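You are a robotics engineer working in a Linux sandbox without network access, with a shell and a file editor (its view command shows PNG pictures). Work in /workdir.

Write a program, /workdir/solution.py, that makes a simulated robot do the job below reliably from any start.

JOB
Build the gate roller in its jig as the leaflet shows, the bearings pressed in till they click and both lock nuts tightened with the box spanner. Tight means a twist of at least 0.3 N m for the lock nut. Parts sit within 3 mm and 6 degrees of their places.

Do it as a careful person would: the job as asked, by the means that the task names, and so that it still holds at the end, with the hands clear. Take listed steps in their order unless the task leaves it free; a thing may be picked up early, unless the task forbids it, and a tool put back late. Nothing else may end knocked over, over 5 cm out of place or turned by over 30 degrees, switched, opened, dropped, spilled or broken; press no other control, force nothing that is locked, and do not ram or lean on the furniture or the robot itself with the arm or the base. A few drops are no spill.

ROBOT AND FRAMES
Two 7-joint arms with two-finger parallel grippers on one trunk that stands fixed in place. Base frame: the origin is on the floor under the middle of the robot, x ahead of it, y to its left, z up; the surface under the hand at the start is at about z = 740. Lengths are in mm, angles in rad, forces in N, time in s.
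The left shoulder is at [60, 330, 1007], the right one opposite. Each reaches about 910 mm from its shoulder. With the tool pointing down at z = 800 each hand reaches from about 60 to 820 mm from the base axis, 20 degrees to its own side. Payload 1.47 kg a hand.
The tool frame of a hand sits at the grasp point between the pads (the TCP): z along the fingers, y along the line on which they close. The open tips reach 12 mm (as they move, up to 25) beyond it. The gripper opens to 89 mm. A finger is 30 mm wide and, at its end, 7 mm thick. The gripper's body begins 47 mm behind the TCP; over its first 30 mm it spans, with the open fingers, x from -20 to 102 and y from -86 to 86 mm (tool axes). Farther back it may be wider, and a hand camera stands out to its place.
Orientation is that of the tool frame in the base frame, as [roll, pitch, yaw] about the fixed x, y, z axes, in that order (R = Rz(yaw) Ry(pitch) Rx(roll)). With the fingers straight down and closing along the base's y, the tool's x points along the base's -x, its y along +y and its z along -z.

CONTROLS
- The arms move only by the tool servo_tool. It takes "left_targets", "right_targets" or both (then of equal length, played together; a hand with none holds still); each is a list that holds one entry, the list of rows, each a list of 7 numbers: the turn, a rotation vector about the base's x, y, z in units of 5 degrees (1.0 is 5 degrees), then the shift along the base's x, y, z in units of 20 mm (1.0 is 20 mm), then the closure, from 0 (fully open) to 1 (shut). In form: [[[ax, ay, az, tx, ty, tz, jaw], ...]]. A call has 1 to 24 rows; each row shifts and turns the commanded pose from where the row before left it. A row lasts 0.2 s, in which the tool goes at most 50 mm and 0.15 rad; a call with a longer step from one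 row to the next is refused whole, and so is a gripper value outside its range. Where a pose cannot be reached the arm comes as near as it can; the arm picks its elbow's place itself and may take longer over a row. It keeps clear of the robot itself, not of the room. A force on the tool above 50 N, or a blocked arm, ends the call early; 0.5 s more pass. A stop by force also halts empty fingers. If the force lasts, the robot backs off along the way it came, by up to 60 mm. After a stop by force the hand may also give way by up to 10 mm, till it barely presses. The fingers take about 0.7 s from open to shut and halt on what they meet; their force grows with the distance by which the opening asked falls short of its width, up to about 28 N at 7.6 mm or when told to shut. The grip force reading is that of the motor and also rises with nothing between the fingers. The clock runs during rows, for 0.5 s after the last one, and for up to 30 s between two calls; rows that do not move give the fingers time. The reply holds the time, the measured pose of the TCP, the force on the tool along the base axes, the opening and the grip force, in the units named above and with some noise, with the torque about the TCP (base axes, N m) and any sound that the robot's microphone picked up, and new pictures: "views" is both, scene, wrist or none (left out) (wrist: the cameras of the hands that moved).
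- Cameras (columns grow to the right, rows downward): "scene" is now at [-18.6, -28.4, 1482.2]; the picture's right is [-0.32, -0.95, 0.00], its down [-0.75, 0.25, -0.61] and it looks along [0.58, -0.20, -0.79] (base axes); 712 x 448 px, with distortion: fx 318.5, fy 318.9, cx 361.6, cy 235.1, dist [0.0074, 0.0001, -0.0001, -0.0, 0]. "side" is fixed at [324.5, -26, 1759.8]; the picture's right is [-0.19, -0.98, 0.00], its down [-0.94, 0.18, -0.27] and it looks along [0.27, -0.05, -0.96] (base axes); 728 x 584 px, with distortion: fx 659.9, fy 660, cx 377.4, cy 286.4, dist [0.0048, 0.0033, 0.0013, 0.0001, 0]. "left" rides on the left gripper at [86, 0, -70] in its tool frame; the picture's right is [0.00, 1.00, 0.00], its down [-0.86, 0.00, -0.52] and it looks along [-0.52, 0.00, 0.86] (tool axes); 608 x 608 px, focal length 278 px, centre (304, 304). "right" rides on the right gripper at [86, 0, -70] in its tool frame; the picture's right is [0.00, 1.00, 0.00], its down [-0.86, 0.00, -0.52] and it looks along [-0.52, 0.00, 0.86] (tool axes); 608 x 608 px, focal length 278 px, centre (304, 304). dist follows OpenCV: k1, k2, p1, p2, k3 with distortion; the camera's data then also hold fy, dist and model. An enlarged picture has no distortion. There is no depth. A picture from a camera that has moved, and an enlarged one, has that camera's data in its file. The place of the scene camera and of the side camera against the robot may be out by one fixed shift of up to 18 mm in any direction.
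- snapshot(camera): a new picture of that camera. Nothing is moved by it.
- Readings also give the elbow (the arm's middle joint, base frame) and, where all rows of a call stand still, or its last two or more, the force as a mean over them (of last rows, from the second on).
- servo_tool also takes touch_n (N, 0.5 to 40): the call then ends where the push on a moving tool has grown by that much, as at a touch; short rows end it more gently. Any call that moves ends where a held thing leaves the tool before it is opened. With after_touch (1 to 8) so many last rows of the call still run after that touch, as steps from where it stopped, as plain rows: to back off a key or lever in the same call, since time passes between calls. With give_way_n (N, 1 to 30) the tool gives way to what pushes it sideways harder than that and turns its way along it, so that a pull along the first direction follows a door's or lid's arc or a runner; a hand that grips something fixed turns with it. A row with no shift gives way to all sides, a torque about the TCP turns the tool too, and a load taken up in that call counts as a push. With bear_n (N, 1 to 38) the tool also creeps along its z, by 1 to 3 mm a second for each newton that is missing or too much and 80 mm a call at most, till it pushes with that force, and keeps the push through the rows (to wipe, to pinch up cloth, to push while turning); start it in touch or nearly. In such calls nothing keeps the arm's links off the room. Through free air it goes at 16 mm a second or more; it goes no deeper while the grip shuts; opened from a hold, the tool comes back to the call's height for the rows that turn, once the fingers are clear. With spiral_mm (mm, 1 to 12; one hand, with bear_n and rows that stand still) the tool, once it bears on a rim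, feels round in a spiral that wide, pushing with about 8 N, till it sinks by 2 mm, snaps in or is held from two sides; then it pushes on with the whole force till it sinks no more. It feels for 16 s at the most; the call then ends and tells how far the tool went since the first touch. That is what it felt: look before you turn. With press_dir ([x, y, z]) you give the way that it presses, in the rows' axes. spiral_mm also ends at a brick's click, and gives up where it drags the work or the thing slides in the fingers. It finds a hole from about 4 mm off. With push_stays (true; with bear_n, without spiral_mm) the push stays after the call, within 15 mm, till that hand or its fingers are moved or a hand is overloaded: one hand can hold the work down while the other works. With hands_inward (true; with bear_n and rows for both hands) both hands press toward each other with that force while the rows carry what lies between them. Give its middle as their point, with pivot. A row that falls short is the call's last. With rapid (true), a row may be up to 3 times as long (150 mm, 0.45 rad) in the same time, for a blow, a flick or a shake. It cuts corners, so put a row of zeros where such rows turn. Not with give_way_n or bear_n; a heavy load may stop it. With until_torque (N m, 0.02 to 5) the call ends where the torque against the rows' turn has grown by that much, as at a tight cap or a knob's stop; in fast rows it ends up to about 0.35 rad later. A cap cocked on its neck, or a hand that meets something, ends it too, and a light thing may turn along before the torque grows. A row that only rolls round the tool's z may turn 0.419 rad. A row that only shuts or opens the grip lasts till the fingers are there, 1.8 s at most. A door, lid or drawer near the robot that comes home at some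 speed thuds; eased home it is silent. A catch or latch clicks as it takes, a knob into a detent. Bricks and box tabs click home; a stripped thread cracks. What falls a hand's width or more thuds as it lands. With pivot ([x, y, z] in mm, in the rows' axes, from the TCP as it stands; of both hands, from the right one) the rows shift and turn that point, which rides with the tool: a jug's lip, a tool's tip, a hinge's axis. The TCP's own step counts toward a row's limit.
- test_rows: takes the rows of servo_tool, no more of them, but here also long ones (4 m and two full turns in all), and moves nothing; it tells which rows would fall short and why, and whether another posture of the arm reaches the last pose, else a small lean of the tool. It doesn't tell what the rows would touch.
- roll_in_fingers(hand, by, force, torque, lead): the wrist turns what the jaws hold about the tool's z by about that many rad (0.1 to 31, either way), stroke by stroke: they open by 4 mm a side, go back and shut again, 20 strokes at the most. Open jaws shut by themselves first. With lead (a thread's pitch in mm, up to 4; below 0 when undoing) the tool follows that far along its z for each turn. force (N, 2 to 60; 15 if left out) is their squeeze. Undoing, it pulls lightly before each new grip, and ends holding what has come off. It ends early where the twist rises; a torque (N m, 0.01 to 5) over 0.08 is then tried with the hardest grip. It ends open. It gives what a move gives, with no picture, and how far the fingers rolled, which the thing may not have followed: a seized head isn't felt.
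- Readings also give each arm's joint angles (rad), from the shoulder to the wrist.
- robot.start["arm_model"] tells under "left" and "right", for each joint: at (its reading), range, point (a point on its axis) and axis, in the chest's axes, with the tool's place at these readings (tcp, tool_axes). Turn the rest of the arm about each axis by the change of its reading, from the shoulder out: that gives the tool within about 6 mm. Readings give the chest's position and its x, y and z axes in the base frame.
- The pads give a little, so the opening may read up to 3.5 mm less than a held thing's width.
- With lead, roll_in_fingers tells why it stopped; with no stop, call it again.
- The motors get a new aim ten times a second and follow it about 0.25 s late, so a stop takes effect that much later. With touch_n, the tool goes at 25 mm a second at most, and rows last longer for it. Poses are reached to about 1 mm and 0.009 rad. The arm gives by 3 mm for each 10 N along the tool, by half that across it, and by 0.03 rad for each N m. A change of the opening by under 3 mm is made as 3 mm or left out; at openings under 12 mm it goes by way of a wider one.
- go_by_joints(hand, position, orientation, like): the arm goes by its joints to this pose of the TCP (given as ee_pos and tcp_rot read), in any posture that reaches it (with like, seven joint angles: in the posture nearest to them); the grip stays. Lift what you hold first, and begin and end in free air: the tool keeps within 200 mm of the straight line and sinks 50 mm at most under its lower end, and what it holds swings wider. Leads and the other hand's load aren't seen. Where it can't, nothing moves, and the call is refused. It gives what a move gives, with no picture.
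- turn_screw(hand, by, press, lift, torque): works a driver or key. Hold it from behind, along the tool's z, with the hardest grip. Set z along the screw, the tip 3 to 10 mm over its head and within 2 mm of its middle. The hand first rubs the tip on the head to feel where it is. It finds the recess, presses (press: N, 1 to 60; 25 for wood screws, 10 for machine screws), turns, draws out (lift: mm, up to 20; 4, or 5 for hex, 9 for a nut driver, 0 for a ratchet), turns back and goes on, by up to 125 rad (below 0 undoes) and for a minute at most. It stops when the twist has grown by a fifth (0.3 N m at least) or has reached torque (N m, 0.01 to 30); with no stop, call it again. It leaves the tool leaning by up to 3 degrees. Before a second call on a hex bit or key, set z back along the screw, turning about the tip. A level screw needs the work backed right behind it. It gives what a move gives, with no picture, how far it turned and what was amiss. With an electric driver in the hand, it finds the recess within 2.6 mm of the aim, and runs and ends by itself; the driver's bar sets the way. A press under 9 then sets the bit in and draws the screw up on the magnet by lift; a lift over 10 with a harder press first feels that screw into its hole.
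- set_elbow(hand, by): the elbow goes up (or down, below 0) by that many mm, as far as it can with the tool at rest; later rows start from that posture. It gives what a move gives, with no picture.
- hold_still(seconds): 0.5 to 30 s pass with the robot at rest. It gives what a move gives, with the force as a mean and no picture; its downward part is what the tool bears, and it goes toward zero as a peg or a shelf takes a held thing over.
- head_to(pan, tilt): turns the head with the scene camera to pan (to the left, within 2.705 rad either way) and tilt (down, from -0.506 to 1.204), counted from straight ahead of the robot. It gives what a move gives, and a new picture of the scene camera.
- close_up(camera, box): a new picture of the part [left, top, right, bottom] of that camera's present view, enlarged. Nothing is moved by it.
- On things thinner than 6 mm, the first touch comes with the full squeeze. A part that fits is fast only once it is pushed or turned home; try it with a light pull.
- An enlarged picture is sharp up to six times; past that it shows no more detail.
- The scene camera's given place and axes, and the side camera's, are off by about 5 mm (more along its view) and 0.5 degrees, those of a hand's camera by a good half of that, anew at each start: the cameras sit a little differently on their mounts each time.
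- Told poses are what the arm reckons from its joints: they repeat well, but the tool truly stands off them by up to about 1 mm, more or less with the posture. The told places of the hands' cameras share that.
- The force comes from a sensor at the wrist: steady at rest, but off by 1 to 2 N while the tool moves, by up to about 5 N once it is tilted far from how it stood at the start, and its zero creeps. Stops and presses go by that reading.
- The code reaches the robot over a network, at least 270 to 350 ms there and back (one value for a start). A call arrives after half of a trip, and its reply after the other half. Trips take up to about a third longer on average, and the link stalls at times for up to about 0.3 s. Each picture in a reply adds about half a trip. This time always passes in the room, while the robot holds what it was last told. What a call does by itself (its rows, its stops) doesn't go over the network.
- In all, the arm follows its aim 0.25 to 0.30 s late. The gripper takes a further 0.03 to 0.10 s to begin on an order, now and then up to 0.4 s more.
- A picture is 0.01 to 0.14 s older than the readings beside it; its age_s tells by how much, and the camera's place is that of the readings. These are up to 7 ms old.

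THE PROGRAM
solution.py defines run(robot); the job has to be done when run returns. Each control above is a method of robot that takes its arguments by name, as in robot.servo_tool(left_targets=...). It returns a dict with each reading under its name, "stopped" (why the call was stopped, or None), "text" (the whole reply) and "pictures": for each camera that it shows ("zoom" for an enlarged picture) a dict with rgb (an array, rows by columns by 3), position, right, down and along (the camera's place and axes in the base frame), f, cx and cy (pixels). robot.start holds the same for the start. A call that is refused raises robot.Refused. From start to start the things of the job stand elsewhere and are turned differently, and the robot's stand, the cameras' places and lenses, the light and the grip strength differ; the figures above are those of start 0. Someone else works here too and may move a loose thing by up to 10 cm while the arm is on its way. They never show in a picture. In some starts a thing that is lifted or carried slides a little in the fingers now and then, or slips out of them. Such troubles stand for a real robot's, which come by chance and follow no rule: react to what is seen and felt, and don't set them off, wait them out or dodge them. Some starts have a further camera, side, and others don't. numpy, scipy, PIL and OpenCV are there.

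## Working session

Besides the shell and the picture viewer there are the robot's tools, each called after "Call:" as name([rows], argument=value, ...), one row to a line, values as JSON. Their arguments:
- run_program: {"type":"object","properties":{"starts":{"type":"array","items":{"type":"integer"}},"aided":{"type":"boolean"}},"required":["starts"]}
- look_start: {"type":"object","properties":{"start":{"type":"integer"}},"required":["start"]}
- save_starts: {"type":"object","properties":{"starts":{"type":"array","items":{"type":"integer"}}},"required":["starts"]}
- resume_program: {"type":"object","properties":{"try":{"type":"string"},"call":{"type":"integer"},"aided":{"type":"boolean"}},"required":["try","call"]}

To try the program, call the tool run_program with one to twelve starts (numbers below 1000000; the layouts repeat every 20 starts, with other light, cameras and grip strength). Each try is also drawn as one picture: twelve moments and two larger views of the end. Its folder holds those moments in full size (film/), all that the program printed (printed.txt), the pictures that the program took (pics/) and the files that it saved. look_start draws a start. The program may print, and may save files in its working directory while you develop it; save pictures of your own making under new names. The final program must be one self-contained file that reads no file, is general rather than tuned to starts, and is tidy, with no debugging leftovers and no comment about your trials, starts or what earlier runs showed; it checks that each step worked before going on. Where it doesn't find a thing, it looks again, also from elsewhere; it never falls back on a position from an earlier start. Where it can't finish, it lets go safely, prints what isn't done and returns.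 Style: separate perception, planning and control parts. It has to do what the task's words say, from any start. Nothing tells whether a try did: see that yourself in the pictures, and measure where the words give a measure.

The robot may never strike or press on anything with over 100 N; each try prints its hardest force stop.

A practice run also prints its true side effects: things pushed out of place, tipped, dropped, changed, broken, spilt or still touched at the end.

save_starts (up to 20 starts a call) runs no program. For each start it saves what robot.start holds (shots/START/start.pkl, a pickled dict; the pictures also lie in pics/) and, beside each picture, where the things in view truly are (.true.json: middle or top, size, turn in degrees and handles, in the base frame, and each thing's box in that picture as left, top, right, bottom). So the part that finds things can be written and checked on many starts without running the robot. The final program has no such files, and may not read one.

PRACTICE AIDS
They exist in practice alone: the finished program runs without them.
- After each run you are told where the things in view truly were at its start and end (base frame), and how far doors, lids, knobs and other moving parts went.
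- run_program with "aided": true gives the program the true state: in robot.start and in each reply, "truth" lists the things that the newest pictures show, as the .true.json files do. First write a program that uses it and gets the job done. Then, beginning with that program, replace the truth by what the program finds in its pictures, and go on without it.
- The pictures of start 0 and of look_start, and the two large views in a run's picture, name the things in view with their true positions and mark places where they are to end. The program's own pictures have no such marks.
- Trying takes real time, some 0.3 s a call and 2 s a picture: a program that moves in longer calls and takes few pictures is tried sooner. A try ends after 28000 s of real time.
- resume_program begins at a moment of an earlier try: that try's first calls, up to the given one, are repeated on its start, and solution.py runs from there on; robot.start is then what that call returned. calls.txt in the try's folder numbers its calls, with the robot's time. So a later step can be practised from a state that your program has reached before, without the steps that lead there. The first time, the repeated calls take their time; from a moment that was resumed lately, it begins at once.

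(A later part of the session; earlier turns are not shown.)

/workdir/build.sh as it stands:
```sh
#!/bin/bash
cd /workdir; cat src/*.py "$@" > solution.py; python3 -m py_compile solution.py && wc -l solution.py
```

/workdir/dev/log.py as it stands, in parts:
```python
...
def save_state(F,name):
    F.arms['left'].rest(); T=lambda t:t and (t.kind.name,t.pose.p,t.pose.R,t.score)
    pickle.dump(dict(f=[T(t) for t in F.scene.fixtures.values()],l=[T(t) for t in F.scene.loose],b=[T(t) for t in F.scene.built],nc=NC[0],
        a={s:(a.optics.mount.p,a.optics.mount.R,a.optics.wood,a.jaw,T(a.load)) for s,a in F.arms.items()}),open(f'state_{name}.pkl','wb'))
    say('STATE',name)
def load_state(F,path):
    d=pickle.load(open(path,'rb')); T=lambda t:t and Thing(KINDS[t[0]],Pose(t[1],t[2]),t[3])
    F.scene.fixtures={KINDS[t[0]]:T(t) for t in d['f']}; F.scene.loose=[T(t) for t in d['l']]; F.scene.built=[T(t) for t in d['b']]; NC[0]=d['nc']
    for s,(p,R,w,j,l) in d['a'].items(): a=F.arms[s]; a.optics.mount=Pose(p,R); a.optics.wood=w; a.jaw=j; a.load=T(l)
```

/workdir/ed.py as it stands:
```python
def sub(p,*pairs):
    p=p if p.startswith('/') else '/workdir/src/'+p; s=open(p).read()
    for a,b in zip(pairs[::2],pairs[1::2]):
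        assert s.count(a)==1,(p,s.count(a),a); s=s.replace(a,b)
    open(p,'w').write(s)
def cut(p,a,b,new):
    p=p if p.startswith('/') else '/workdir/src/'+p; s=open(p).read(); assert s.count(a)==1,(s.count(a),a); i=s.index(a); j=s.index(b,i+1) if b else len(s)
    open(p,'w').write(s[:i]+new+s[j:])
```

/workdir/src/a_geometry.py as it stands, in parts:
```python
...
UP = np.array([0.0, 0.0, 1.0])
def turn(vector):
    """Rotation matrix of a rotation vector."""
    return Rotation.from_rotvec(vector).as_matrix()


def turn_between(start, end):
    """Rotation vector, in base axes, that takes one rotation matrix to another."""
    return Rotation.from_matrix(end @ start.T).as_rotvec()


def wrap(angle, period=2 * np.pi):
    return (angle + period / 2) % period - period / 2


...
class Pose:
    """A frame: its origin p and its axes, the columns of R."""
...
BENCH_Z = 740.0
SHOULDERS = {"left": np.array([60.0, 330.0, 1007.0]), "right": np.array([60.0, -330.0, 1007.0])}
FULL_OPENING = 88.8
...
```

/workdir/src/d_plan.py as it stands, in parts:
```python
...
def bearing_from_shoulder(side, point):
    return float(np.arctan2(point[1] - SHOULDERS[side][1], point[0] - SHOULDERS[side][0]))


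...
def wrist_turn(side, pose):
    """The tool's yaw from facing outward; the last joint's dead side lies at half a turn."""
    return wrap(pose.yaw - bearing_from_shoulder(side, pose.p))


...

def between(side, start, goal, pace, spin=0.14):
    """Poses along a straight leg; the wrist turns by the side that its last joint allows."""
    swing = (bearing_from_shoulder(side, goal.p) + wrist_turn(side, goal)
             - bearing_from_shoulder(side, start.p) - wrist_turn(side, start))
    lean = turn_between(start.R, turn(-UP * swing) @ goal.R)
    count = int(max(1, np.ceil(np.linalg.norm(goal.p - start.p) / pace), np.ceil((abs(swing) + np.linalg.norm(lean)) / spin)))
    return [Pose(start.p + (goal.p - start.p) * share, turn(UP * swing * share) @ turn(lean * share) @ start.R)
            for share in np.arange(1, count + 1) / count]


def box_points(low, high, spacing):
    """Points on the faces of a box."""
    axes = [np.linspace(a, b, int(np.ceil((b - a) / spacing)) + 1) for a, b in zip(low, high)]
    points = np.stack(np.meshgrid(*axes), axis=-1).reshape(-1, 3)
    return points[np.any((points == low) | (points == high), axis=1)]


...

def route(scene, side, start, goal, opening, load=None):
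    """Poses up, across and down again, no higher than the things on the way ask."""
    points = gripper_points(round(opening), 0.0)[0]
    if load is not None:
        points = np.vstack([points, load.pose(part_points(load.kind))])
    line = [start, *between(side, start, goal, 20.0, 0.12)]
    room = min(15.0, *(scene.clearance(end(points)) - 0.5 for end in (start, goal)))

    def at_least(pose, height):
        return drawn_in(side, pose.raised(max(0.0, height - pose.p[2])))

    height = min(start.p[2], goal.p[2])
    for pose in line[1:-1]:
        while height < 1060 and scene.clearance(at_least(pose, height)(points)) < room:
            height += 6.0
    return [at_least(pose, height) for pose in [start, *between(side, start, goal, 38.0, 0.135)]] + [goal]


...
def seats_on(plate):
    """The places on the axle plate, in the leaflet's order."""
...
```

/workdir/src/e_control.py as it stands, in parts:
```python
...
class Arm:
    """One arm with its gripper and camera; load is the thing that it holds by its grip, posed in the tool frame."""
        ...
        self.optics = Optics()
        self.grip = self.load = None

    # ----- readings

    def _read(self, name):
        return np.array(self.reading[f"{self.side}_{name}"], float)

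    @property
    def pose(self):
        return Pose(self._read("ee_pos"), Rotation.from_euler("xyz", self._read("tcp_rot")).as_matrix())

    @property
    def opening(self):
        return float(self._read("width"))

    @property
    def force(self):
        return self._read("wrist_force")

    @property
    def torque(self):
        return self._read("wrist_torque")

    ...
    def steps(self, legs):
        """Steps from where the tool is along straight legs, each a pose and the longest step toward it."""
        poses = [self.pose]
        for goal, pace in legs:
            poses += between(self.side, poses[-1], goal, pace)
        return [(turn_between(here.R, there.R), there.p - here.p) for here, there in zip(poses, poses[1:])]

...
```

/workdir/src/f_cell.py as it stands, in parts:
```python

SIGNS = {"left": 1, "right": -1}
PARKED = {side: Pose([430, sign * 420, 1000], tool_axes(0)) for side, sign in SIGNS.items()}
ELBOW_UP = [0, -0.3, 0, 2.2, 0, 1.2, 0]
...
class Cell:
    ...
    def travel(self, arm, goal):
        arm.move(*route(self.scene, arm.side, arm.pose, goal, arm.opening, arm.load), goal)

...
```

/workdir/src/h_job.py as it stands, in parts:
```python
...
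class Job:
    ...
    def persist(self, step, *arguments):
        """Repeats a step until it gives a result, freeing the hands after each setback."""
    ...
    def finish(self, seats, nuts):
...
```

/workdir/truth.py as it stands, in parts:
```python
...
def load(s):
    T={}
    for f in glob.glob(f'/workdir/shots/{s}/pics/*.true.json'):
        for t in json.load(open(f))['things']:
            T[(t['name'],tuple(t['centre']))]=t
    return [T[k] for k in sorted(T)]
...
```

```bash
cd /workdir && grep -h -B2 -A2 "press touch" runs/013_start*/log.txt | cut -c1-200; grep -h "slide\|spiral" runs/013_start*/log.txt | cut -c1-120
```

```text
[c196 v54] height 1.23
[c203 v54]   > servo_tool {'touch_n': 4} stopped in row 20 (left hand): the force on the tool changed by as much as was asked  <[600.9 142.6 818.2] y-18.6 t19.7> [0.  0.5 1. ] [-0.07  0.02 -0.03] 13.3
[c203 v54] press touch [0.4  0.16 0.25] 13.3
[c208 v54]   > servo_tool {} None {'heard': 'snap'} <[600.6 142.7 817.2] y-18.6 t20.5> [-4.9  2.2 21. ] [ 0.02  0.26 -0.05] 13.3
[c208 v54] pressed True [-4.9  2.2 21. ] [ -3.67   1.18 -15.  ] [ 0.1   0.26 -0.75]
--
[c235 v59] height 0.91
[c242 v59]   > servo_tool {'touch_n': 4} stopped in row 20 (left hand): the force on the tool changed by as much as was asked  <[599.9  51.3 818.5] y-27.3 t20.4> [-0.3  0.7  1. ] [-0.09  0.01 -0.04] 1
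[c242 v59] press touch [-0.07 -0.64  0.55] 13.3
[c249 v59]   > servo_tool {} None {'heard': 'snap'} <[601.8  50.4 817.5] y-27.3 t21.4> [-5.1  3.3 27.4] [ 0.07  0.28 -0.04] 13.3
[c249 v59] pressed True [-5.1  3.3 27.4] [ -2.48   1.1  -21.  ] [ 1.83 -1.54 -0.45]
--
[c195 v49] height 7.16
[c198 v49]   > servo_tool {'touch_n': 4} stopped in row 19 (left hand): the force on the tool changed by as much as was asked  <[601.1  40.4 819.7] y-27.9 t20.2> [-0.1  0.8  0.5] [-0.14  0.03 -0.03] 1
[c198 v49] press touch [ 0.25 -0.48  2.12] 12.9
[c202 v49]   > servo_tool {} None {'heard': 'snap'} <[601.   40.2 818.5] y-27.9 t20.8> [-4.9  3.3 15.1] [-0.04  0.17 -0.03] 12.9
[c202 v49] pressed True [-4.9  3.3 15.1] [ -2.23   0.65 -12.  ] [ 0.15 -0.68  0.92]
--
[c228 v54] height 6.69
[c235 v54]   > servo_tool {'touch_n': 4} stopped in row 13 (right hand): the force on the tool changed by as much as was asked  <[601.1 -42.1 824.1] y28.0 t19.8> [-0.3  0.8 -1.2] [-0.08 -0.07 -0.04] 1
[c235 v54] press touch [0.47 0.8  6.52] 13.3
[c244 v54]   > servo_tool {} None {'heard': 'snap'} <[600.1 -42.7 817.4] y28.0 t21.2> [-2.5 -1.1 24.9] [-0.16  0.12 -0.04] 13.3
[c244 v54] pressed True [-2.5 -1.1 24.9] [ -5.8   -2.95 -27.  ] [-0.53  0.2  -0.18]
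--
[c189 v54] height 6.14
[c192 v54]   > servo_tool {'touch_n': 4} stopped in row 20 (left hand): the force on the tool changed by as much as was asked  <[601.2 193.2 818.9] y-14.3 t20.1> [0.4 0.1 0.3] [-0.04  0.09 -0.02] 12.8
[c192 v54] press touch [-0.02  0.18  1.27] 12.8
[c196 v54]   > servo_tool {} None {'heard': 'snap'} <[601.4 193.4 817.7] y-14.3 t20.6> [-4.7  0.7 17.1] [ 0.04  0.3  -0.01] 12.8
[c196 v54] pressed True [-4.7  0.7 17.1] [ -1.88   0.4  -12.  ] [0.18 0.38 0.07]
--
[c223 v59] height 7.01
[c227 v59]   > servo_tool {'touch_n': 4} stopped in row 14 (left hand): the force on the tool changed by as much as was asked  <[600.8 102.1 825.1] y-23.0 t20.0> [ 0.5 -0.2  0.2] [-0.01  0.07 -0.01] 1
[c227 v59] press touch [-0.09  0.14  7.47] 12.8
[c245 v59] pressed False [-1.6  0.5 43.8] [-12.35   5.35 -37.5 ] [-0.59  0.04  5.97]
[c247 v59] SETBACK the bearing did not click
--
[c250 v60] height 6.19
[c255 v60]   > servo_tool {'touch_n': 4} stopped in row 15 (left hand): the force on the tool changed by as much as was asked  <[601.6 102.2 824.4] y-22.5 t19.8> [ 0.2 -0.1  0.1] [-0.01  0.07 -0.01] 1
[c255 v60] press touch [0.92 0.05 6.77] 12.8
[c259 v60]   > servo_tool {} None {'heard': 'snap'} <[601.  102.7 817.9] y-22.5 t20.0> [-2.   1.5  9.5] [ 0.06  0.22 -0.01] 12.8
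[c259 v60] pressed True [-2.   1.5  9.5] [ -1.75   0.75 -12.  ] [0.32 0.55 0.27]
[c60 v22] slide [-0.15  0.54 -0.33] 8.0 [-0.8  0.6 -1.8]
[c83 v28] slide [ 0.08  0.03 30.99] 44.0 [-0.1  0.3  0.4]
[c84 v28] slide [ 0.18  0.13 -0.41] 44.0 [-0.8  0.3  2.8]
[c125 v38] slide [-0.19  0.31 -0.53] 44.0 [-0.6 -0.5  1.2]
[c151 v43] slide [0.61 0.28 0.1 ] 44.0 [ 0.5  0.  -1.4]
[c172 v48] slide [ 0.73 -0.09 -0.53] 44.0 [-0.5  0.1 -2. ]
[c192 v53] slide [-0.34  0.58 -1.38] 26.0 [-0.2  0.4  0.4]
[c230 v58] slide [ 0.35  0.57 -1.14] 26.0 [-0.6 -0.5  1.3]
[c271 v63] slide [ 0.33  0.38 -0.37] 26.0 [-0.8 -0.5  2.4]
[c293 v68] slide [ 0.02  0.06 -0.07] 26.0 [-0.1  0.7  1.9]
[c316 v73] slide [ 0.2   0.77 19.64] 22.2 [ 0.   0.6 -3.2]
[c317 v73] slide [-0.   -0.43  0.64] 22.2 [-2.2  3.   1. ]
[c346 v79] slide [ 0.32 -0.33 12.57] 17.0 [-0.3  0.5 -3.6]
[c347 v79] slide [ 0.22  0.07 -1.33] 17.0 [ 0.6  1.2 -2.5]
[c373 v85] slide [0.27 0.07 0.62] 4.0 [-0.6 -0.8  2.7]
[c396 v90] slide [ 0.54 -0.11 -0.12] 2.2 [-0.8  0.3  2.6]
[c63 v22] slide [ 0.58 -0.25 -0.02] 8.0 [-0.4  0.5  1.4]
[c92 v28] slide [-0.13 -0.43 31.19] 44.0 [-1.1  0.1 -0.6]
[c93 v28] slide [-0.13 -0.33  0.39] 44.0 [-0.6 -0.4  1.7]
[c119 v33] slide [ 0.49 -0.73  0.72] 44.0 [-1.2  1.5  3.9]
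[c145 v38] slide [ 0.56  0.64 -0.  ] 44.0 [0.  1.1 0.5]
[c168 v43] slide [0.43 0.3  0.06] 44.0 [ 0.   0.2 -0.3]
[c189 v48] slide [-0.33  0.15 24.39] 26.0 [-0.3  0.4 -1.4]
[c190 v48] slide [-0.23  0.15 -1.21] 26.0 [-3.8 -0.6  1.1]
[c221 v53] slide [ 0.04  0.4  24.89] 26.0 [-0.3  0.7 -1.2]
[c222 v53] slide [ 0.14  0.2  24.19] 26.0 [-0.5  0.7 -1.4]
[c223 v53]   > servo_tool {'bear_n': 8, 'spiral_mm': 3, 'press_dir': [0, 0, -1]} stopped in row 3 (right hand): it sank 
[c223 v53] spiral [-0.76 -0.6  -1.11] [-1.4  0.1  1.9]
[c224 v53] slide [ 0.1   0.2  -1.21] 26.0 [-1.1  0.1  1. ]
[c263 v58] slide [ 0.37  0.18 -0.11] 26.0 [-0.7  1.4  3.6]
[c285 v63] slide [ 0.31 -0.01 24.61] 26.0 [-0.7  0.5 -1.3]
[c286 v63] slide [-0.19  0.19  0.91] 26.0 [-3.5 -1.2  4.4]
[c311 v68] slide [ 0.26  0.65 21.09] 22.2 [ 0.3  2.1 -1.7]
[c312 v68] slide [ 0.26 -0.05 21.49] 22.2 [ 0.   1.8 -0.8]
[c313 v68]   > servo_tool {'bear_n': 8, 'spiral_mm': 3, 'press_dir': [0, 0, -1]} stopped in row 3 (left hand): it sank a
[c313 v68] spiral [-0.44  0.35  1.29] [ 0.3  1.  -1.9]
[c314 v68] slide [0.4  0.3  1.39] 22.2 [-2.1  2.6  3.5]
[c338 v74] slide [ 0.3   0.06 -0.01] 17.0 [-0.4  1.2  1.8]
[c367 v81] slide [0.47 0.36 0.31] 2.2 [-2.1 -0.5  1.5]
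[c56 v22] slide [ 0.56 -0.53 -0.03] 8.0 [-1.1  0.3 -0.7]
[c92 v33] slide [-0.37  0.44 -0.16] 44.0 [-0.6  1.6  2.5]
[c118 v38] slide [-0.06  0.37 -0.05] 44.0 [ 0.3 -0.2  1.8]
[c139 v43] slide [ 0.61  0.43 -0.  ] 44.0 [0.  0.1 1.7]
[c162 v48] slide [ 0.64  0.09 -0.01] 44.0 [ 0.4 -0.6 -0.9]
[c184 v53] slide [-0.21  0.61 -0.64] 26.0 [-2.5  1.   2.9]
[c218 v58] slide [-0.51  0.2  -0.02] 26.0 [0.3 2.1 0.7]
[c277 v64] slide [-0.64  0.75 -0.09] 26.0 [-3.6 -0.3  3.2]
[c302 v69] slide [-0.11  0.56 -0.23] 26.0 [-0.9 -1.7  2.8]
[c329 v74] slide [ 0.7  -0.64 20.34] 22.2 [-1.4 -0.7 -1. ]
[c330 v74] slide [-0.2   0.16  0.74] 22.2 [-1.2  0.3  3.1]
[c357 v80] slide [0.28 0.56 3.13] 17.0 [ 0.3 -0.1 -3.2]
[c358 v80] slide [ 0.08 -0.04  0.03] 17.0 [-1.7  3.4  1.9]
[c382 v86] slide [0.62 0.31 0.56] 4.0 [-0.2 -2.1  3.7]
[c405 v91] slide [-0.38  0.05 -0.37] 2.2 [-0.8  1.1  2.5]
```

```bash
cd /workdir && grep -B8 -A22 "left the tool" runs/013_start26/log.txt | cut -c1-220 | head -60; grep -B6 -A12 "no longer" runs/013_start35/log.txt | cut -c1-220
```

```text
[c88 v29] height 0.63
[c89 v29] STATE 1
[c92 v30] inspect <brass spacer [ 600.  -198.4  749. ] y0.0 t0.0 s0.89> <brass spacer [ 599.81 -198.83  748.65] y0.0 t0.0 s0.90>
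[c92 v30] height None
[c92 v30] <grip right w22 <[-0.   0.  17.2] y15.0 t0.0> c0.00 goal <[594.65  54.15 780.41] y15.0 t0.0>> False
[c95 v31] hover 0.77 [0.19 0.36 0.  ]
[c96 v31] down [ 0.01 -0.53  0.05]
[c97 v31] shut 20.5 [-0.5 -0.5 -0.4]
[c99 v31]   > servo_tool {} stopped in row 8 (right hand): the held thing left the tool  <[541.3  -3.7 847.3] y28.5 t0.2> [-0.2 -0.4 -0.3] [ 0.04 -0.05  0.  ] 0.0
[c99 v31] SETBACK the right arm was stopped: stopped in row 8 (right hand): the held thing left the tool; the commanded pose is now the measured one
[c102 v32] inspect <brass spacer [541.22  -3.26 749.  ] y13.6 t0.4 s1.00> None
[c106 v34] round [<brass spacer [557.22 -58.46 749.  ] y0.0 t0.0 s0.97>]
[c108 v35] inspect <brass spacer [557.22 -58.46 749.  ] y0.0 t0.0 s0.97> <brass spacer [556.94 -58.41 748.77] y0.0 t0.0 s0.92>
[c108 v35] height None
[c108 v35] <grip right w22 <[-0.   0.  17.2] y30.0 t0.0> c0.00 goal <[594.65  54.15 780.41] y-0.0 t0.0>> False
[c111 v36] hover 0.75 [ 0.04 -0.04  0.  ]
[c113 v36] down [ 0.32 -0.25 -0.37]
[c114 v36] shut 20.5 [-0.3 -0.4 -0.2]
[c117 v37] aim 0.83 [ 0.02  0.27 -0.  ]
[c119 v38] in hand 0.8 [ 0.09  0.02 17.02] [ 0.25  0.43 -0.11] [-0.01 -0.   -0.  ] 20.5
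[c125 v38] slide [-0.19  0.31 -0.53] 44.0 [-0.6 -0.5  1.2]
[c130 v39] inspect <brass spacer [594.53  54.64 779.88] y-0.2 t0.3 s1.00> <brass spacer [594.91  53.86 780.81] y0.0 t1.8 s0.77>
[c130 v39] height 0.4
[c131 v39] STATE 2
[c133 v40] inspect <grooved wheel [709.44 100.8  758.  ] y0.0 t0.0 s0.96> <grooved wheel [709.09  98.25 758.43] y-0.0 t1.5 s0.82>
[c133 v40] height None
[c133 v40] <grip left w56 <[-0.  0.  5.] y30.0 t0.0> c0.12 goal <[594.74 144.41 789.41] y-75.0 t0.0>> False
[c136 v41] hover 0.57 [0.34 0.52 0.02]
[c139 v41] down [-0.48 -0.24  0.75]
[c140 v41] shut 54.0 [ 0.5  0.  -0.1]
[c143 v42] aim 0.89 [ 0.08 -0.22 -0.  ]
[c145 v43] in hand 0.72 [-0.16  0.09  6.09] [-0.62 -0.12  0.13] [-0.02 -0.02  0.  ] 54.0
[c62 v24] inspect <axle plate [581.17 149.31 771.07] y-90.0 t0.2 s1.00> <axle plate [581.27 149.42 771.02] y-89.9 t0.1 s0.78>
[c62 v24] height -0.08
[c65 v25] inspect <brass spacer [ 740.8 -321.6  749. ] y0.0 t0.0 s0.94> <brass spacer [ 740.08 -322.78  748.83] y0.0 t0.0 s0.91>
[c65 v25] height None
[c65 v25] <grip right w22 <[-0.05  0.   20.1 ] y0.0 t11.5> c2.50 goal <[595.22 194.44 780.1 ] y45.1 t0.0>> False
[c68 v26] hover 0.01 [0.2  0.25 0.  ]
[c68 v26] SETBACK the brass spacer is no longer where it was
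[c71 v27] inspect <brass spacer [ 740.08 -322.78  748.83] y0.0 t0.0 s0.91> None
[c75 v29] round [<brass spacer [ 754.48 -261.18  749.  ] y0.0 t0.0 s0.98>]
[c77 v30] inspect <brass spacer [ 754.48 -261.18  749.  ] y0.0 t0.0 s0.98> <brass spacer [ 753.75 -260.76  748.95] y0.0 t0.0 s0.94>
[c77 v30] height None
[c77 v30] <grip right w22 <[-0.05  0.   20.1 ] y0.0 t11.5> c2.50 goal <[595.22 194.44 780.1 ] y45.1 t0.0>> False
[c80 v31] hover 0.87 [ 0.35  0.58 -0.  ]
[c82 v31] down [ 0.14 -0.42  0.45]
[c83 v31] shut 20.8 [ 0.4 -0.1  0. ]
[c86 v32] aim 0.88 [ 1.14 -1.91  0.  ]
[c88 v33] in hand 0.84 [-5.05 -0.04 19.84] [-0.78  0.38 -0.36] [-0.   -0.01  0.  ] 20.4
[c92 v33] slide [-0.37  0.44 -0.16] 44.0 [-0.6  1.6  2.5]
[c97 v34] inspect <brass spacer [595.99 193.06 779.94] y44.9 t0.2 s1.00> <brass spacer [595.43 194.03 780.11] y0.0 t0.0 s0.81>
```

```bash
cd /workdir && cat ed.py && python3 - <<'E'
from ed import *
cut('d_plan.py','def between(side, start, goal, pace, spin=0.14):','def box_points','''def between(start, goal, pace, spin=0.14, swing=None):
    """Poses along a straight leg, on which the tool swings about the vertical by the angle given, or the short way."""
    swing = wrap(goal.yaw - start.yaw) if swing is None else swing
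    lean = turn_between(start.R, turn(-UP * swing) @ goal.R)
    count = int(max(1, np.ceil(np.linalg.norm(goal.p - start.p) / pace), np.ceil((abs(swing) + np.linalg.norm(lean)) / spin)))
    return [Pose(start.p + (goal.p - start.p) * share, turn(UP * swing * share) @ turn(lean * share) @ start.R)
            for share in np.arange(1, count + 1) / count]


''')
E
sed -n '/^def between/,/^def gripper_points/p' src/d_plan.py; cat dev/e7.py
```

```text
def sub(p,*pairs):
    p=p if p.startswith('/') else '/workdir/src/'+p; s=open(p).read()
    for a,b in zip(pairs[::2],pairs[1::2]):
        assert s.count(a)==1,(p,s.count(a),a); s=s.replace(a,b)
    open(p,'w').write(s)
def cut(p,a,b,new):
    p=p if p.startswith('/') else '/workdir/src/'+p; s=open(p).read(); assert s.count(a)==1,(s.count(a),a); i=s.index(a); j=s.index(b,i+1) if b else len(s)
    open(p,'w').write(s[:i]+new+s[j:])
def between(start, goal, pace, spin=0.14, swing=None):
    """Poses along a straight leg, on which the tool swings about the vertical by the angle given, or the short way."""
    swing = wrap(goal.yaw - start.yaw) if swing is None else swing
    lean = turn_between(start.R, turn(-UP * swing) @ goal.R)
    count = int(max(1, np.ceil(np.linalg.norm(goal.p - start.p) / pace), np.ceil((abs(swing) + np.linalg.norm(lean)) / spin)))
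    return [Pose(start.p + (goal.p - start.p) * share, turn(UP * swing * share) @ turn(lean * share) @ start.R)
            for share in np.arange(1, count + 1) / count]


def box_points(low, high, spacing):
    """Points on the faces of a box."""
    axes = [np.linspace(a, b, int(np.ceil((b - a) / spacing)) + 1) for a, b in zip(low, high)]
    points = np.stack(np.meshgrid(*axes), axis=-1).reshape(-1, 3)
    return points[np.any((points == low) | (points == high), axis=1)]


@functools.lru_cache(maxsize=None)
def gripper_points(opening, slack):
def tr(F,arm):
    say([(t['name'][:3],t['centre'],t['yaw'],t['tilt']) for t in F.robot.snapshot(camera=arm.side)['truth'] if 'nut' in t['name'] or 'span' in t['name']]); NC[0]+=1
def run(robot):
    F=Fitter(robot); load_state(F,'/workdir/runs/011_start9/state_nut.pkl'); NC[0]=343
    r=F.arms['right']; r.load=None; r.jaw=1-26.5/88.8; r.move(r.pose.raised(30))
    seat=SEATS[10]; n=F.inspect(NUT,F.plate.pose(seat.pose.p)); say(n)
    sp=F.inspect(SPANNER,F.scene.fixtures[SPANNER].pose.p); say(sp); del F.scene.fixtures[SPANNER]; F.scene.loose.append(sp)
    goal=F.plate.pose*Pose([*seat.pose.p[:2],32+104])
    g=choose_grip(F.scene,sp,same_poses(goal,0),25,['left']); say(g)
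    arm=F.pick(sp,g); arm.move(arm.pose.raised(25)); arm.view(); arm.close_up(arm.pose([0,0,100]),45)
    at=g.goal*arm.load.pose.inverse()
    F.travel(arm,at.raised(20).shifted(-50*turn(UP*at.yaw)[:,0])); arm.close_up(arm.pose([10,0,100]),55)
    arm.move(at.raised(18),at.raised(18)); arm.settle(at.raised(18)); arm.close_up(arm.pose([0,0,100]),30)
    r.close_up([550,390,752],50); tr(F,arm); arm.rest(); save_state(F,'spanner'); VERB[0]=True
    arm.call('turn_screw',hand='left',by=20,press=6,lift=9,torque=0.6); say([l for l in arm.reading['text'].split('\n') if not l.startswith(('left','right','chest','head'))])
    arm.close_up(arm.pose([0,0,100]),30); tr(F,arm); robot.close_up(camera='scene',box=[150,150,400,320])
```

```bash
cd /workdir && python3 - <<'E'
from ed import *
sub('d_plan.py','''def route(scene, side, start, goal, opening, load=None):
    """Poses up, across and down again, no higher than the things on the way ask."""
''','''def route(scene, side, start, wrist, goal, opening, load=None):
    """Poses up, across and down again, no higher than the things on the way ask.

    The wrist, whose turn at the start is given, goes round by the side that its last joint allows.
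    """
    swing = bearing_from_shoulder(side, goal.p) + wrist_turn(side, goal) - bearing_from_shoulder(side, start.p) - wrist
''','between(side, start, goal, 20.0, 0.12)','between(start, goal, 20.0, 0.12, swing)','between(side, start, goal, 38.0, 0.135)','between(start, goal, 38.0, 0.135, swing)')
sub('e_control.py','between(self.side, poses[-1], goal, pace)','between(poses[-1], goal, pace)','''    @property
    def opening(self):''','''    @property
    def wrist(self):
        """The wrist's turn, counted on past half a turn where the last joint has gone that far."""
        joint = self._read("joint angles")[6]
        return joint + wrap(wrist_turn(self.side, self.pose) - joint)

    @property
    def opening(self):''')
sub('f_cell.py','arm.side, arm.pose, goal, arm.opening','arm.side, arm.pose, arm.wrist, goal, arm.opening')
E
cat > dev/r1.py <<'E'
def run(robot):
    J=Job(robot); load_state(J.cell,'/workdir/runs/013_start29/state_10.pkl')
    seats=seats_on(J.scene.built[0]); parts=[]
    for seat in seats[10:]:
        parts.append(J.persist(J.build_in,seat)); save_state(J.cell,str(10+len(parts)))
    J.finish(seats[-2:],parts)
E
./build.sh dev/log.py dev/r1.py; grep -n "^34[4-8] " runs/013_start29/calls.txt
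```

```text
1669 solution.py
344:344 737.7 s servo_tool
345:345 738.0 s close_up
346:346 742.0 s servo_tool
347:347 745.4 s servo_tool
348:348 745.8 s close_up
```

Call:
resume_program(try="013_start29", call=346)

```text
start 29: the program crashed; ended at 1007 s after 94 calls; force stops 0; side effects: none; picture: runs/014_start29/film.png
truly, at the start (base frame, mm): axle plate middle [703.0, 27.0, 766.0], turned 109.0 degrees; stem block middle [438.0, 180.0, 754.0], turned 114.0 degrees; cover plate middle [685.0, 242.0, 766.0], turned -93.0 degrees; grooved wheel middle [749.0, 57.0, 749.0], turned 175.0 degrees; brass spacer middle [562.0, 140.0, 744.0], turned -171.0 degrees; brass spacer middle [741.0, -135.0, 744.0], turned -113.0 degrees; grooved wheel middle [598.0, -297.0, 749.0], turned -146.0 degrees; brass spacer middle [439.0, -13.0, 744.0], turned -170.0 degrees; brass spacer middle [466.0, 42.0, 744.0], turned 141.0 degrees; ball bearing middle [695.0, -325.0, 744.0], turned 162.0 degrees; lock nut middle [720.0, -200.0, 764.0], turned -90.0 degrees; ball bearing middle [401.0, -243.0, 744.0], turned -156.0 degrees; lock nut middle [720.0, -250.0, 764.0], turned -90.0 degrees; box spanner middle [550.0, 390.0, 808.0], turned 0.0 degrees
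truly, at the end (base frame, mm): axle plate middle [581.0, 0.0, 787.0], turned -90.0 degrees; stem block middle [562.0, -1.0, 785.0], turned -90.0 degrees; cover plate middle [580.0, 0.0, 801.0], turned -90.0 degrees; grooved wheel middle [595.0, 45.0, 780.0], turned 159.0 degrees; brass spacer middle [595.0, 44.0, 793.0], turned -96.0 degrees; brass spacer middle [595.0, 44.0, 775.0], turned -115.0 degrees; grooved wheel middle [595.0, -45.0, 780.0], turned -101.0 degrees; brass spacer middle [595.0, -45.0, 793.0], turned -172.0 degrees; brass spacer middle [595.0, -46.0, 775.0], turned 140.0 degrees; ball bearing middle [595.0, -45.0, 784.0], turned -162.0 degrees; lock nut middle [595.0, 45.0, 810.0], turned -60.0 degrees; ball bearing middle [595.0, 45.0, 784.0], turned -138.0 degrees; lock nut middle [595.0, -45.0, 815.0], turned -59.0 degrees; box spanner middle [550.0, 390.0, 808.0], turned 0.0 degrees; roller leaflet middle [932.0, -37.0, 873.0], turned -88.0 degrees
Setback: the right arm does not reach [ 552. -125.  915.]
Setback: the right arm does not reach [ 552. -125.  915.]
Setback: the right arm does not reach [ 552. -125.  915.]
Setback: the right arm does not reach [ 552. -125.  915.]
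Setback: the right arm does not reach [ 552. -125.  915.]
Setback: the right arm does not reach [ 552. -125.  915.]
Setback: the right arm does not reach [ 552. -125.  915.]
Setback: the right arm does not reach [ 552. -125.  915.]
Traceback (most recent call last):
  File "solution.py", line 1668, in run
    parts.append(J.persist(J.build_in,seat)); save_state(J.cell,str(10+len(parts)))
                 ~~~~~~~~~^^^^^^^^^^^^^^^^^
  File "solution.py", line 1448, in persist
    raise Trouble("it did not work in several attempts")
<run_path>.Trouble: it did not work in several attempts
```

```bash
cd /workdir && head -40 runs/014_start29/log.txt | cut -c1-400
```

```text
[c350 v1] inspect <lock nut [ 720.8 -200.   764. ] y0.0 t0.0 s0.80> <lock nut [ 720.63 -199.76  770.05] y-0.0 t0.5 s0.87>
[c350 v1] height None
[c350 v1] <grip right w17 <[ 0.   0.  16.2] y0.0 t0.0> c0.01 goal <[595.22  43.29 822.54] y29.9 t0.0>> False
[c353 v2] hover 0.91 [ 0.58 -0.06 -0.  ]
[c355 v2] down [-0.2  -0.04  0.25]
[c356 v2] shut 16.7 [-0.6  0.6 -1.1]
[c359 v3] aim 0.94 [-0.12  1.13  0.  ]
[c361 v4] in hand 0.87 [-0.61 -0.15 16.5 ] [-0.67 -0.15 -0.35] [-0.01 -0.    0.  ] 16.7
[c365 v4]   > servo_tool {'touch_n': 6} stopped in row 8 (right hand): the force on the tool changed by as much as was asked  <[595.7  44.4 839.5] y30.3 t1.0> [-1.   0.6 -1.7] [-0.1  -0.09  0.01] 16.7
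[c365 v4] slide [-0.04 -0.01  0.46] 2.2 [-1.   0.6 -1.7]
[c366 v4]   > roll_in_fingers {'hand': 'right', 'by': 6.283185307179586, 'force': 15, 'lead': 1.5} None {'fingers rolled': 6.283, 'strokes': 4} <[594.6  44.9 838.2] y29.7 t0.7> [-0.5  0.7 -1.2] [-0.09 -0.05  0.  ] 26.2
[c373 v6] inspect <lock nut [593.93  44.93 821.7 ] y29.6 t0.1 s1.00> <lock nut [595.44  43.11 821.01] y30.2 t0.5 s0.91>
[c373 v6] height 8.27
[c380 v6]   > roll_in_fingers {'hand': 'left', 'by': 25.0, 'force': 15, 'lead': 1.5} None {'fingers rolled': 18.85, 'strokes': 7} <[595.3  43.4 832.9] y150.1 t1.0> [-0.1  1.   0. ] [-0.17  0.01  0.  ] 26.2
[c386 v8] inspect <lock nut [595.44  43.11 821.01] y30.2 t0.5 s0.91> <lock nut [595.49  43.25 816.19] y30.3 t0.5 s0.87>
[c386 v8] height 3.45
[c387 v8] STATE 11
[c392 v10] inspect <lock nut [ 720.8 -250.4  764. ] y0.0 t0.0 s0.79> <lock nut [ 720.47 -249.73  769.71] y0.0 t0.6 s0.86>
[c392 v10] height None
[c392 v10] <grip right w17 <[ 0.   0.  16.2] y0.0 t0.0> c0.00 goal <[594.97 -45.58 822.54] y29.9 t0.0>> False
[c395 v11] hover 0.89 [ 0.44  0.11 -0.  ]
[c396 v11] down [-0.17  0.78 -0.41]
[c397 v11] shut 16.7 [-0.4  0.7 -1.4]
[c400 v12] aim 0.92 [0.06 0.2  0.  ]
[c402 v13] in hand 0.85 [-0.45 -0.16 15.47] [-0.73 -0.96 -0.32] [-0.01 -0.    0.  ] 16.7
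[c404 v13] slide [ 0.54  0.41 -0.11] 2.2 [-1.3  0.1  1.1]
[c405 v13]   > roll_in_fingers {'hand': 'right', 'by': 6.283185307179586, 'force': 15, 'lead': 1.5} None {'fingers rolled': 6.283, 'strokes': 3} <[594.9 -45.4 836.2] y-149.7 t0.7> [-0.3  0.5 -1.8] [-0.07 -0.04  0.  ] 26.2
[c408 v13]   > servo_tool {} None {'right hand out of reach, approached as far as the arm can': 'row 7 (row 7: joint 7 at its end (1 is at the shoulder); short by 4.0 mm and 0.14 rad)'} <[586.3 -60.6 872.5] y173.2 t0.4> [-0.5  0.7 -1.5] [-0.09 -0.07 -0.01] 23.2
[c409 v13]   > servo_tool {} None {'right hand out of reach, approached as far as the arm can': 'row 1 (row 1: joint 7 at its end (1 is at the shoulder); short by 4.0 mm and 0.14 rad)'} <[586.2 -61.3 872.2] y173.1 t0.6> [-0.5  0.7 -1.7] [-0.11 -0.07  0.01] 23.2
[c410 v13]   > servo_tool {} None {'right hand out of reach, approached as far as the arm can': 'row 1 (row 1: joint 7 at its end (1 is at the shoulder); short by 4.0 mm and 0.14 rad)'} <[586.2 -61.3 872.1] y173.1 t0.6> [-0.5  0.7 -1.7] [-0.11 -0.06  0.01] 23.2
[c411 v13]   > servo_tool {} None {'right hand out of reach, approached as far as the arm can': 'row 1 (row 1: joint 7 at its end (1 is at the shoulder); short by 4.0 mm and 0.14 rad)'} <[586.2 -61.3 872.1] y173.1 t0.6> [-0.5  0.6 -1.7] [-0.1  -0.06  0.01] 23.2
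[c411 v13] SETBACK the right arm does not reach [ 552. -125.  915.]
[c413 v13]   > servo_tool {} None {'right hand out of reach, approached as far as the arm can': 'row 2 (row 2: joint 7 at its end (1 is at the shoulder); short by 4.0 mm and 0.14 rad)'} <[585.4 -61.3 902.2] y173.1 t0.6> [-0.4  0.7 -1.5] [-0.11 -0.04  0.02] 23.2
[c414 v13]   > servo_tool {} None {'right hand out of reach, approached as far as the arm can': 'row 1 (row 1: joint 7 at its end (1 is at the shoulder); short by 4.0 mm and 0.14 rad)'} <[585.4 -61.3 902.2] y173.1 t0.6> [-0.5  0.8 -1.5] [-0.12 -0.06  0.02] 23.2
[c415 v13]   > servo_tool {} None {'right hand out of reach, approached as far as the arm can': 'row 1 (row 1: joint 7 at its end (1 is at the shoulder); short by 4.0 mm and 0.14 rad)'} <[585.4 -61.3 902.2] y173.1 t0.6> [-0.4  0.8 -1.5] [-0.11 -0.04  0.01] 23.2
[c415 v13] SETBACK the right arm does not reach [ 552. -125.  915.]
[c416 v13]   > servo_tool {'touch_n': 14} None {'right hand out of reach, approached as far as the arm can': 'row 4 (row 4: joint 7 at its end (1 is at the shoulder); short by 6.0 mm and 0.0 rad)'} <[584.5 -60.3 916.2] y173.6 t0.5> [-0.6  0.5 -1.6] [-0.07 -0.07  0.01] 23.2
[c417 v13]   > servo_tool {} None {'right hand out of reach, approached as far as the arm can': 'row 2 (row 2: joint 7 at its end (1 is at the shoulder); short by 4.0 mm and 0.14 rad)'} <[584.5 -60.3 916.2] y173.6 t0.5> [-0.6  0.5 -1.6] [-0.08 -0.07  0.01] 23.2
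[c418 v13]   > servo_tool {} None {'right hand out of reach, approached as far as the arm can': 'row 1 (row 1: joint 7 at its end (1 is at the shoulder); short by 4.0 mm and 0.14 rad)'} <[584.5 -60.3 916.2] y173.6 t0.5> [-0.5  0.5 -1.6] [-0.08 -0.06  0.01] 23.2
[c419 v13]   > servo_tool {} None {'right hand out of reach, approached as far as the arm can': 'row 1 (row 1: joint 7 at its end (1 is at the shoulder); short by 4.0 mm and 0.14 rad)'} <[584.5 -60.3 916.2] y173.6 t0.5> [-0.6  0.6 -1.6] [-0.08 -0.07  0.  ] 23.2
```

```bash
cd /workdir && python3 -c "
import pickle
d=pickle.load(open('shots/0/start.pkl','rb'))
import pprint
pprint.pprint(d['arm_model']['right'],width=200)
print(d['text'][600:])
"
```

```text
{'at': [1.93365, -0.64874, -1.52751, 1.84516, -0.6627, 1.37776, -2.57488],
 'axis': [[0.0, 0.0, 1.0], [-0.9349, -0.355, 0.0], [0.2145, -0.5648, 0.7969], [-0.3231, 0.7289, 0.6036], [0.8292, 0.5254, -0.1907], [-0.5353, 0.8446, -0.0005], [0.0013, 0.0003, -1.0]],
 'point': [[60.0, -330.0, 0.0], [60.0, -330.0, 0.0], [122.8, -495.5, 233.5], [171.2, -475.2, 234.9], [490.6, -329.2, 229.6], [490.6, -329.2, 229.6], [554.9, -288.5, 132.6]],
 'range': [[-3.05433, 3.05433], [-2.02458, 2.05949], [-3.05433, 3.05433], [-0.05236, 3.15905], [-3.05433, 3.05433], [-1.65806, 3.10669], [-3.05433, 3.05433]],
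 'slides': [False, False, False, False, False, False, False],
 'tcp': [555.1, -288.5, -17.2],
 'tool_axes': [[-1.0, 0.0019, -0.0013], [0.0019, 1.0, 0.0003], [0.0013, 0.0003, -1.0]]}
ition: [-0.0, 0.2, 1006.9]
chest axes: [[1.0, 0.0, 0.0], [0.0, 1.0, 0.0], [0.0, 0.0, 1.0]]
head pan, tilt: [-0.328, 0.911]
```

```bash
cd /workdir && python3 - <<'E'
from ed import *
sub('f_cell.py','SIGNS = {"left": 1, "right": -1}\n','')
sub('a_geometry.py','''SHOULDERS = {"left": np.array([60.0, 330.0, 1007.0]), "right": np.array([60.0, -330.0, 1007.0])}''','''SIGNS = {"left": 1, "right": -1}
SHOULDERS = {side: np.array([60.0, sign * 330.0, 1007.0]) for side, sign in SIGNS.items()}''')
sub('e_control.py','joint = self._read("joint angles")[6]','joint = SIGNS[self.side] * self._read("joint angles")[6]')
E
./build.sh dev/log.py dev/r1.py
```

```text
1669 solution.py
```

Call:
resume_program(try="013_start29", call=346)

```text
start 29: the program crashed; ended at 1135 s after 109 calls; force stops 0; side effects: none; picture: runs/015_start29/film.png
truly, at the start (base frame, mm): axle plate middle [703.0, 27.0, 766.0], turned 109.0 degrees; stem block middle [438.0, 180.0, 754.0], turned 114.0 degrees; cover plate middle [685.0, 242.0, 766.0], turned -93.0 degrees; grooved wheel middle [749.0, 57.0, 749.0], turned 175.0 degrees; brass spacer middle [562.0, 140.0, 744.0], turned -171.0 degrees; brass spacer middle [741.0, -135.0, 744.0], turned -113.0 degrees; grooved wheel middle [598.0, -297.0, 749.0], turned -146.0 degrees; brass spacer middle [439.0, -13.0, 744.0], turned -170.0 degrees; brass spacer middle [466.0, 42.0, 744.0], turned 141.0 degrees; ball bearing middle [695.0, -325.0, 744.0], turned 162.0 degrees; lock nut middle [720.0, -200.0, 764.0], turned -90.0 degrees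; ball bearing middle [401.0, -243.0, 744.0], turned -156.0 degrees; lock nut middle [720.0, -250.0, 764.0], turned -90.0 degrees; box spanner middle [550.0, 390.0, 808.0], turned 0.0 degrees
truly, at the end (base frame, mm): axle plate middle [581.0, 0.0, 787.0], turned -90.0 degrees; stem block middle [562.0, 0.0, 785.0], turned -90.0 degrees; cover plate middle [581.0, 1.0, 801.0], turned -90.0 degrees; grooved wheel middle [595.0, 45.0, 780.0], turned 159.0 degrees; grooved wheel middle [594.0, -45.0, 780.0], turned -101.0 degrees; lock nut middle [595.0, 45.0, 809.0], turned 19.0 degrees; lock nut middle [594.0, -45.0, 810.0], turned -60.0 degrees; box spanner middle [549.0, 390.0, 809.0], turned 0.0 degrees
Traceback (most recent call last):
  File "solution.py", line 1669, in run
    J.finish(seats[-2:],parts)
    ~~~~~~~~^^^^^^^^^^^^^^^^^^
  File "solution.py", line 1602, in finish
    self.tighten(arm, seat, nut)
    ~~~~~~~~~~~~^^^^^^^^^^^^^^^^
  File "solution.py", line 1547, in tighten
    self.engage(arm, seat, nut, 2.2)
    ~~~~~~~~~~~^^^^^^^^^^^^^^^^^^^^^
  File "solution.py", line 1574, in engage
    self.cell.travel(arm, sight_pose(self.scene, arm.side, over, arm.opening, arm.load, nut.pose(NUT.edges.points[::8])))
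    ~~~~~~~~~~~~~~~~^^^^^^^^^^^^^^^^^^^^^^^^^^^^^^^^^^^^^^^^^^^^^^^^^^^^^^^^^^^^^^^^^^^^^^^^^^^^^^^^^^^^^^^^^^^^^^^^^^^^^
  File "solution.py", line 1192, in travel
    arm.move(*route(self.scene, arm.side, arm.pose, arm.wrist, goal, arm.opening, arm.load), goal)
    ~~~~~~~~^^^^^^^^^^^^^^^^^^^^^^^^^^^^^^^^^^^^^^^^^^^^^^^^^^^^^^^^^^^^^^^^^^^^^^^^^^^^^^^^^^^^^^
  File "solution.py", line 1142, in move
    raise Trouble(f"the {self.side} arm was stopped: {stopped}")
<run_path>.Trouble: the left arm was stopped: stopped in row 3 (left hand): the held thing left the tool; the commanded pose is now the measured one
```

```bash
cd /workdir; ls runs | tail -3; sed -n '/STATE 11/,$p' runs/015_start29/log.txt | cut -c1-300
```

```text
013_start35
014_start29
015_start29
[c398 v10] STATE 11
[c403 v12] inspect <lock nut [ 720.8 -250.4  764. ] y0.0 t0.0 s0.79> <lock nut [ 720.71 -249.74  769.64] y0.0 t0.5 s0.87>
[c403 v12] height None
[c403 v12] <grip right w17 <[ 0.   0.  16.2] y0.0 t0.0> c0.00 goal <[594.97 -45.62 822.54] y29.9 t0.0>> False
[c406 v13] hover 0.88 [-0.07 -0.07 -0.  ]
[c407 v13] down [ 0.48  0.05 -0.24]
[c408 v13] shut 16.7 [-0.4  0.9 -1.6]
[c411 v14] aim 0.92 [0.46 1.18 0.  ]
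[c413 v15] in hand 0.88 [-0.83 -0.14 15.75] [-0.3  -0.18 -0.41] [-0.01  0.   -0.  ] 16.7
[c418 v15]   > servo_tool {'touch_n': 6} stopped in row 11 (right hand): the force on the tool changed by as much as was asked  <[595.9 -43.9 838.3] y29.5 t0.2> [-0.2  0.5 -1.5] [-0.07 -0.02  0.02] 16.7
[c418 v15] slide [-0.34  0.35  0.01] 2.2 [-0.2  0.5 -1.5]
[c419 v15]   > roll_in_fingers {'hand': 'right', 'by': 6.283185307179586, 'force': 15, 'lead': 1.5} None {'fingers rolled': 6.283, 'strokes': 3} <[594.2 -44.9 836.7] y-150.7 t0.4> [-0.5  0.4 -1.3] [-0.06 -0.06  0.01] 26.2
[c426 v17] inspect <lock nut [595.07 -44.69 820.95] y-150.7 t0.2 s1.00> <lock nut [595.17 -44.33 820.63] y29.7 t0.5 s0.87>
[c426 v17] height 7.89
[c434 v17]   > roll_in_fingers {'hand': 'right', 'by': np.float64(23.83361637988354), 'force': 15, 'lead': 1.5} None {'fingers rolled': 18.85, 'strokes': 7} <[594.8 -44.6 834.5] y-150.6 t1.0> [-0.2  0.5 -2.4] [-0.06 -0.03  0.01] 26.2
[c440 v19] inspect <lock nut [595.17 -44.33 820.63] y29.7 t0.5 s0.87> <lock nut [595.03 -44.63 815.74] y30.1 t0.5 s0.89>
[c440 v19] height 2.99
[c441 v19] STATE 12
[c444 v20] inspect <box spanner [552.37 390.02 856.  ] y0.0 t0.0 s1.00> <box spanner [551.2  389.49 856.57] y-0.1 t0.1 s0.95>
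[c447 v21] hover 0.33 [ 0.21  0.01 -0.  ]
[c452 v21] down [ 0.58 -0.2  -0.27]
[c453 v21] shut 17.5 [-0.1  1.1  0.3]
[c455 v21]   > servo_tool {} stopped in row 3 (left hand): the held thing left the tool  <[555.1 365.9 944.2] y6.1 t0.2> [-0.2  1.5  0.3] [-0.26  0.    0.02] 0.0
```

View /workdir/runs/015_start29/film.png

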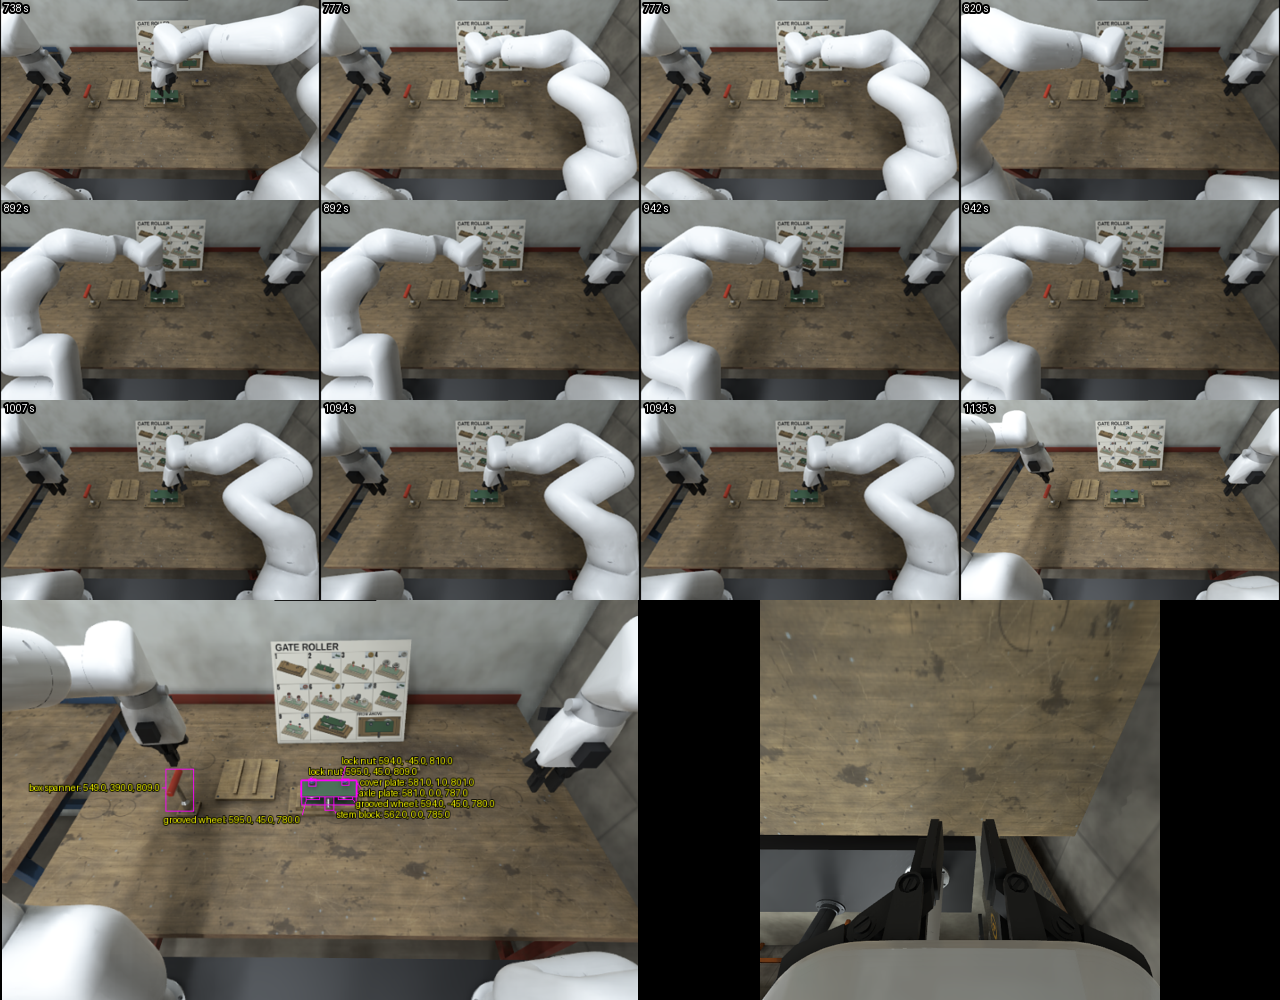

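```bash
cd /workdir
cat > dev/r2.py <<'E'
def run(robot):
    J=Job(robot); load_state(J.cell,'/workdir/runs/015_start29/state_12.pkl')
    seats=seats_on(J.scene.built[0])
    VERB[0]=True
    J.finish(seats[-2:],J.scene.built[-2:])
E
./build.sh dev/log.py dev/r2.py; grep -n "^4\(39\|4[0-4]\) " runs/015_start29/calls.txt; tail -3 runs/015_start29/calls.txt
```

```text
1668 solution.py
439:439 1105.9 s servo_tool
440:440 1106.3 s close_up
441:441 1108.4 s servo_tool
442:442 1112.2 s servo_tool
443:443 1114.3 s servo_tool
444:444 1114.7 s close_up
453 1130.8 s servo_tool
454 1133.1 s servo_tool
455 1135.0 s servo_tool
```

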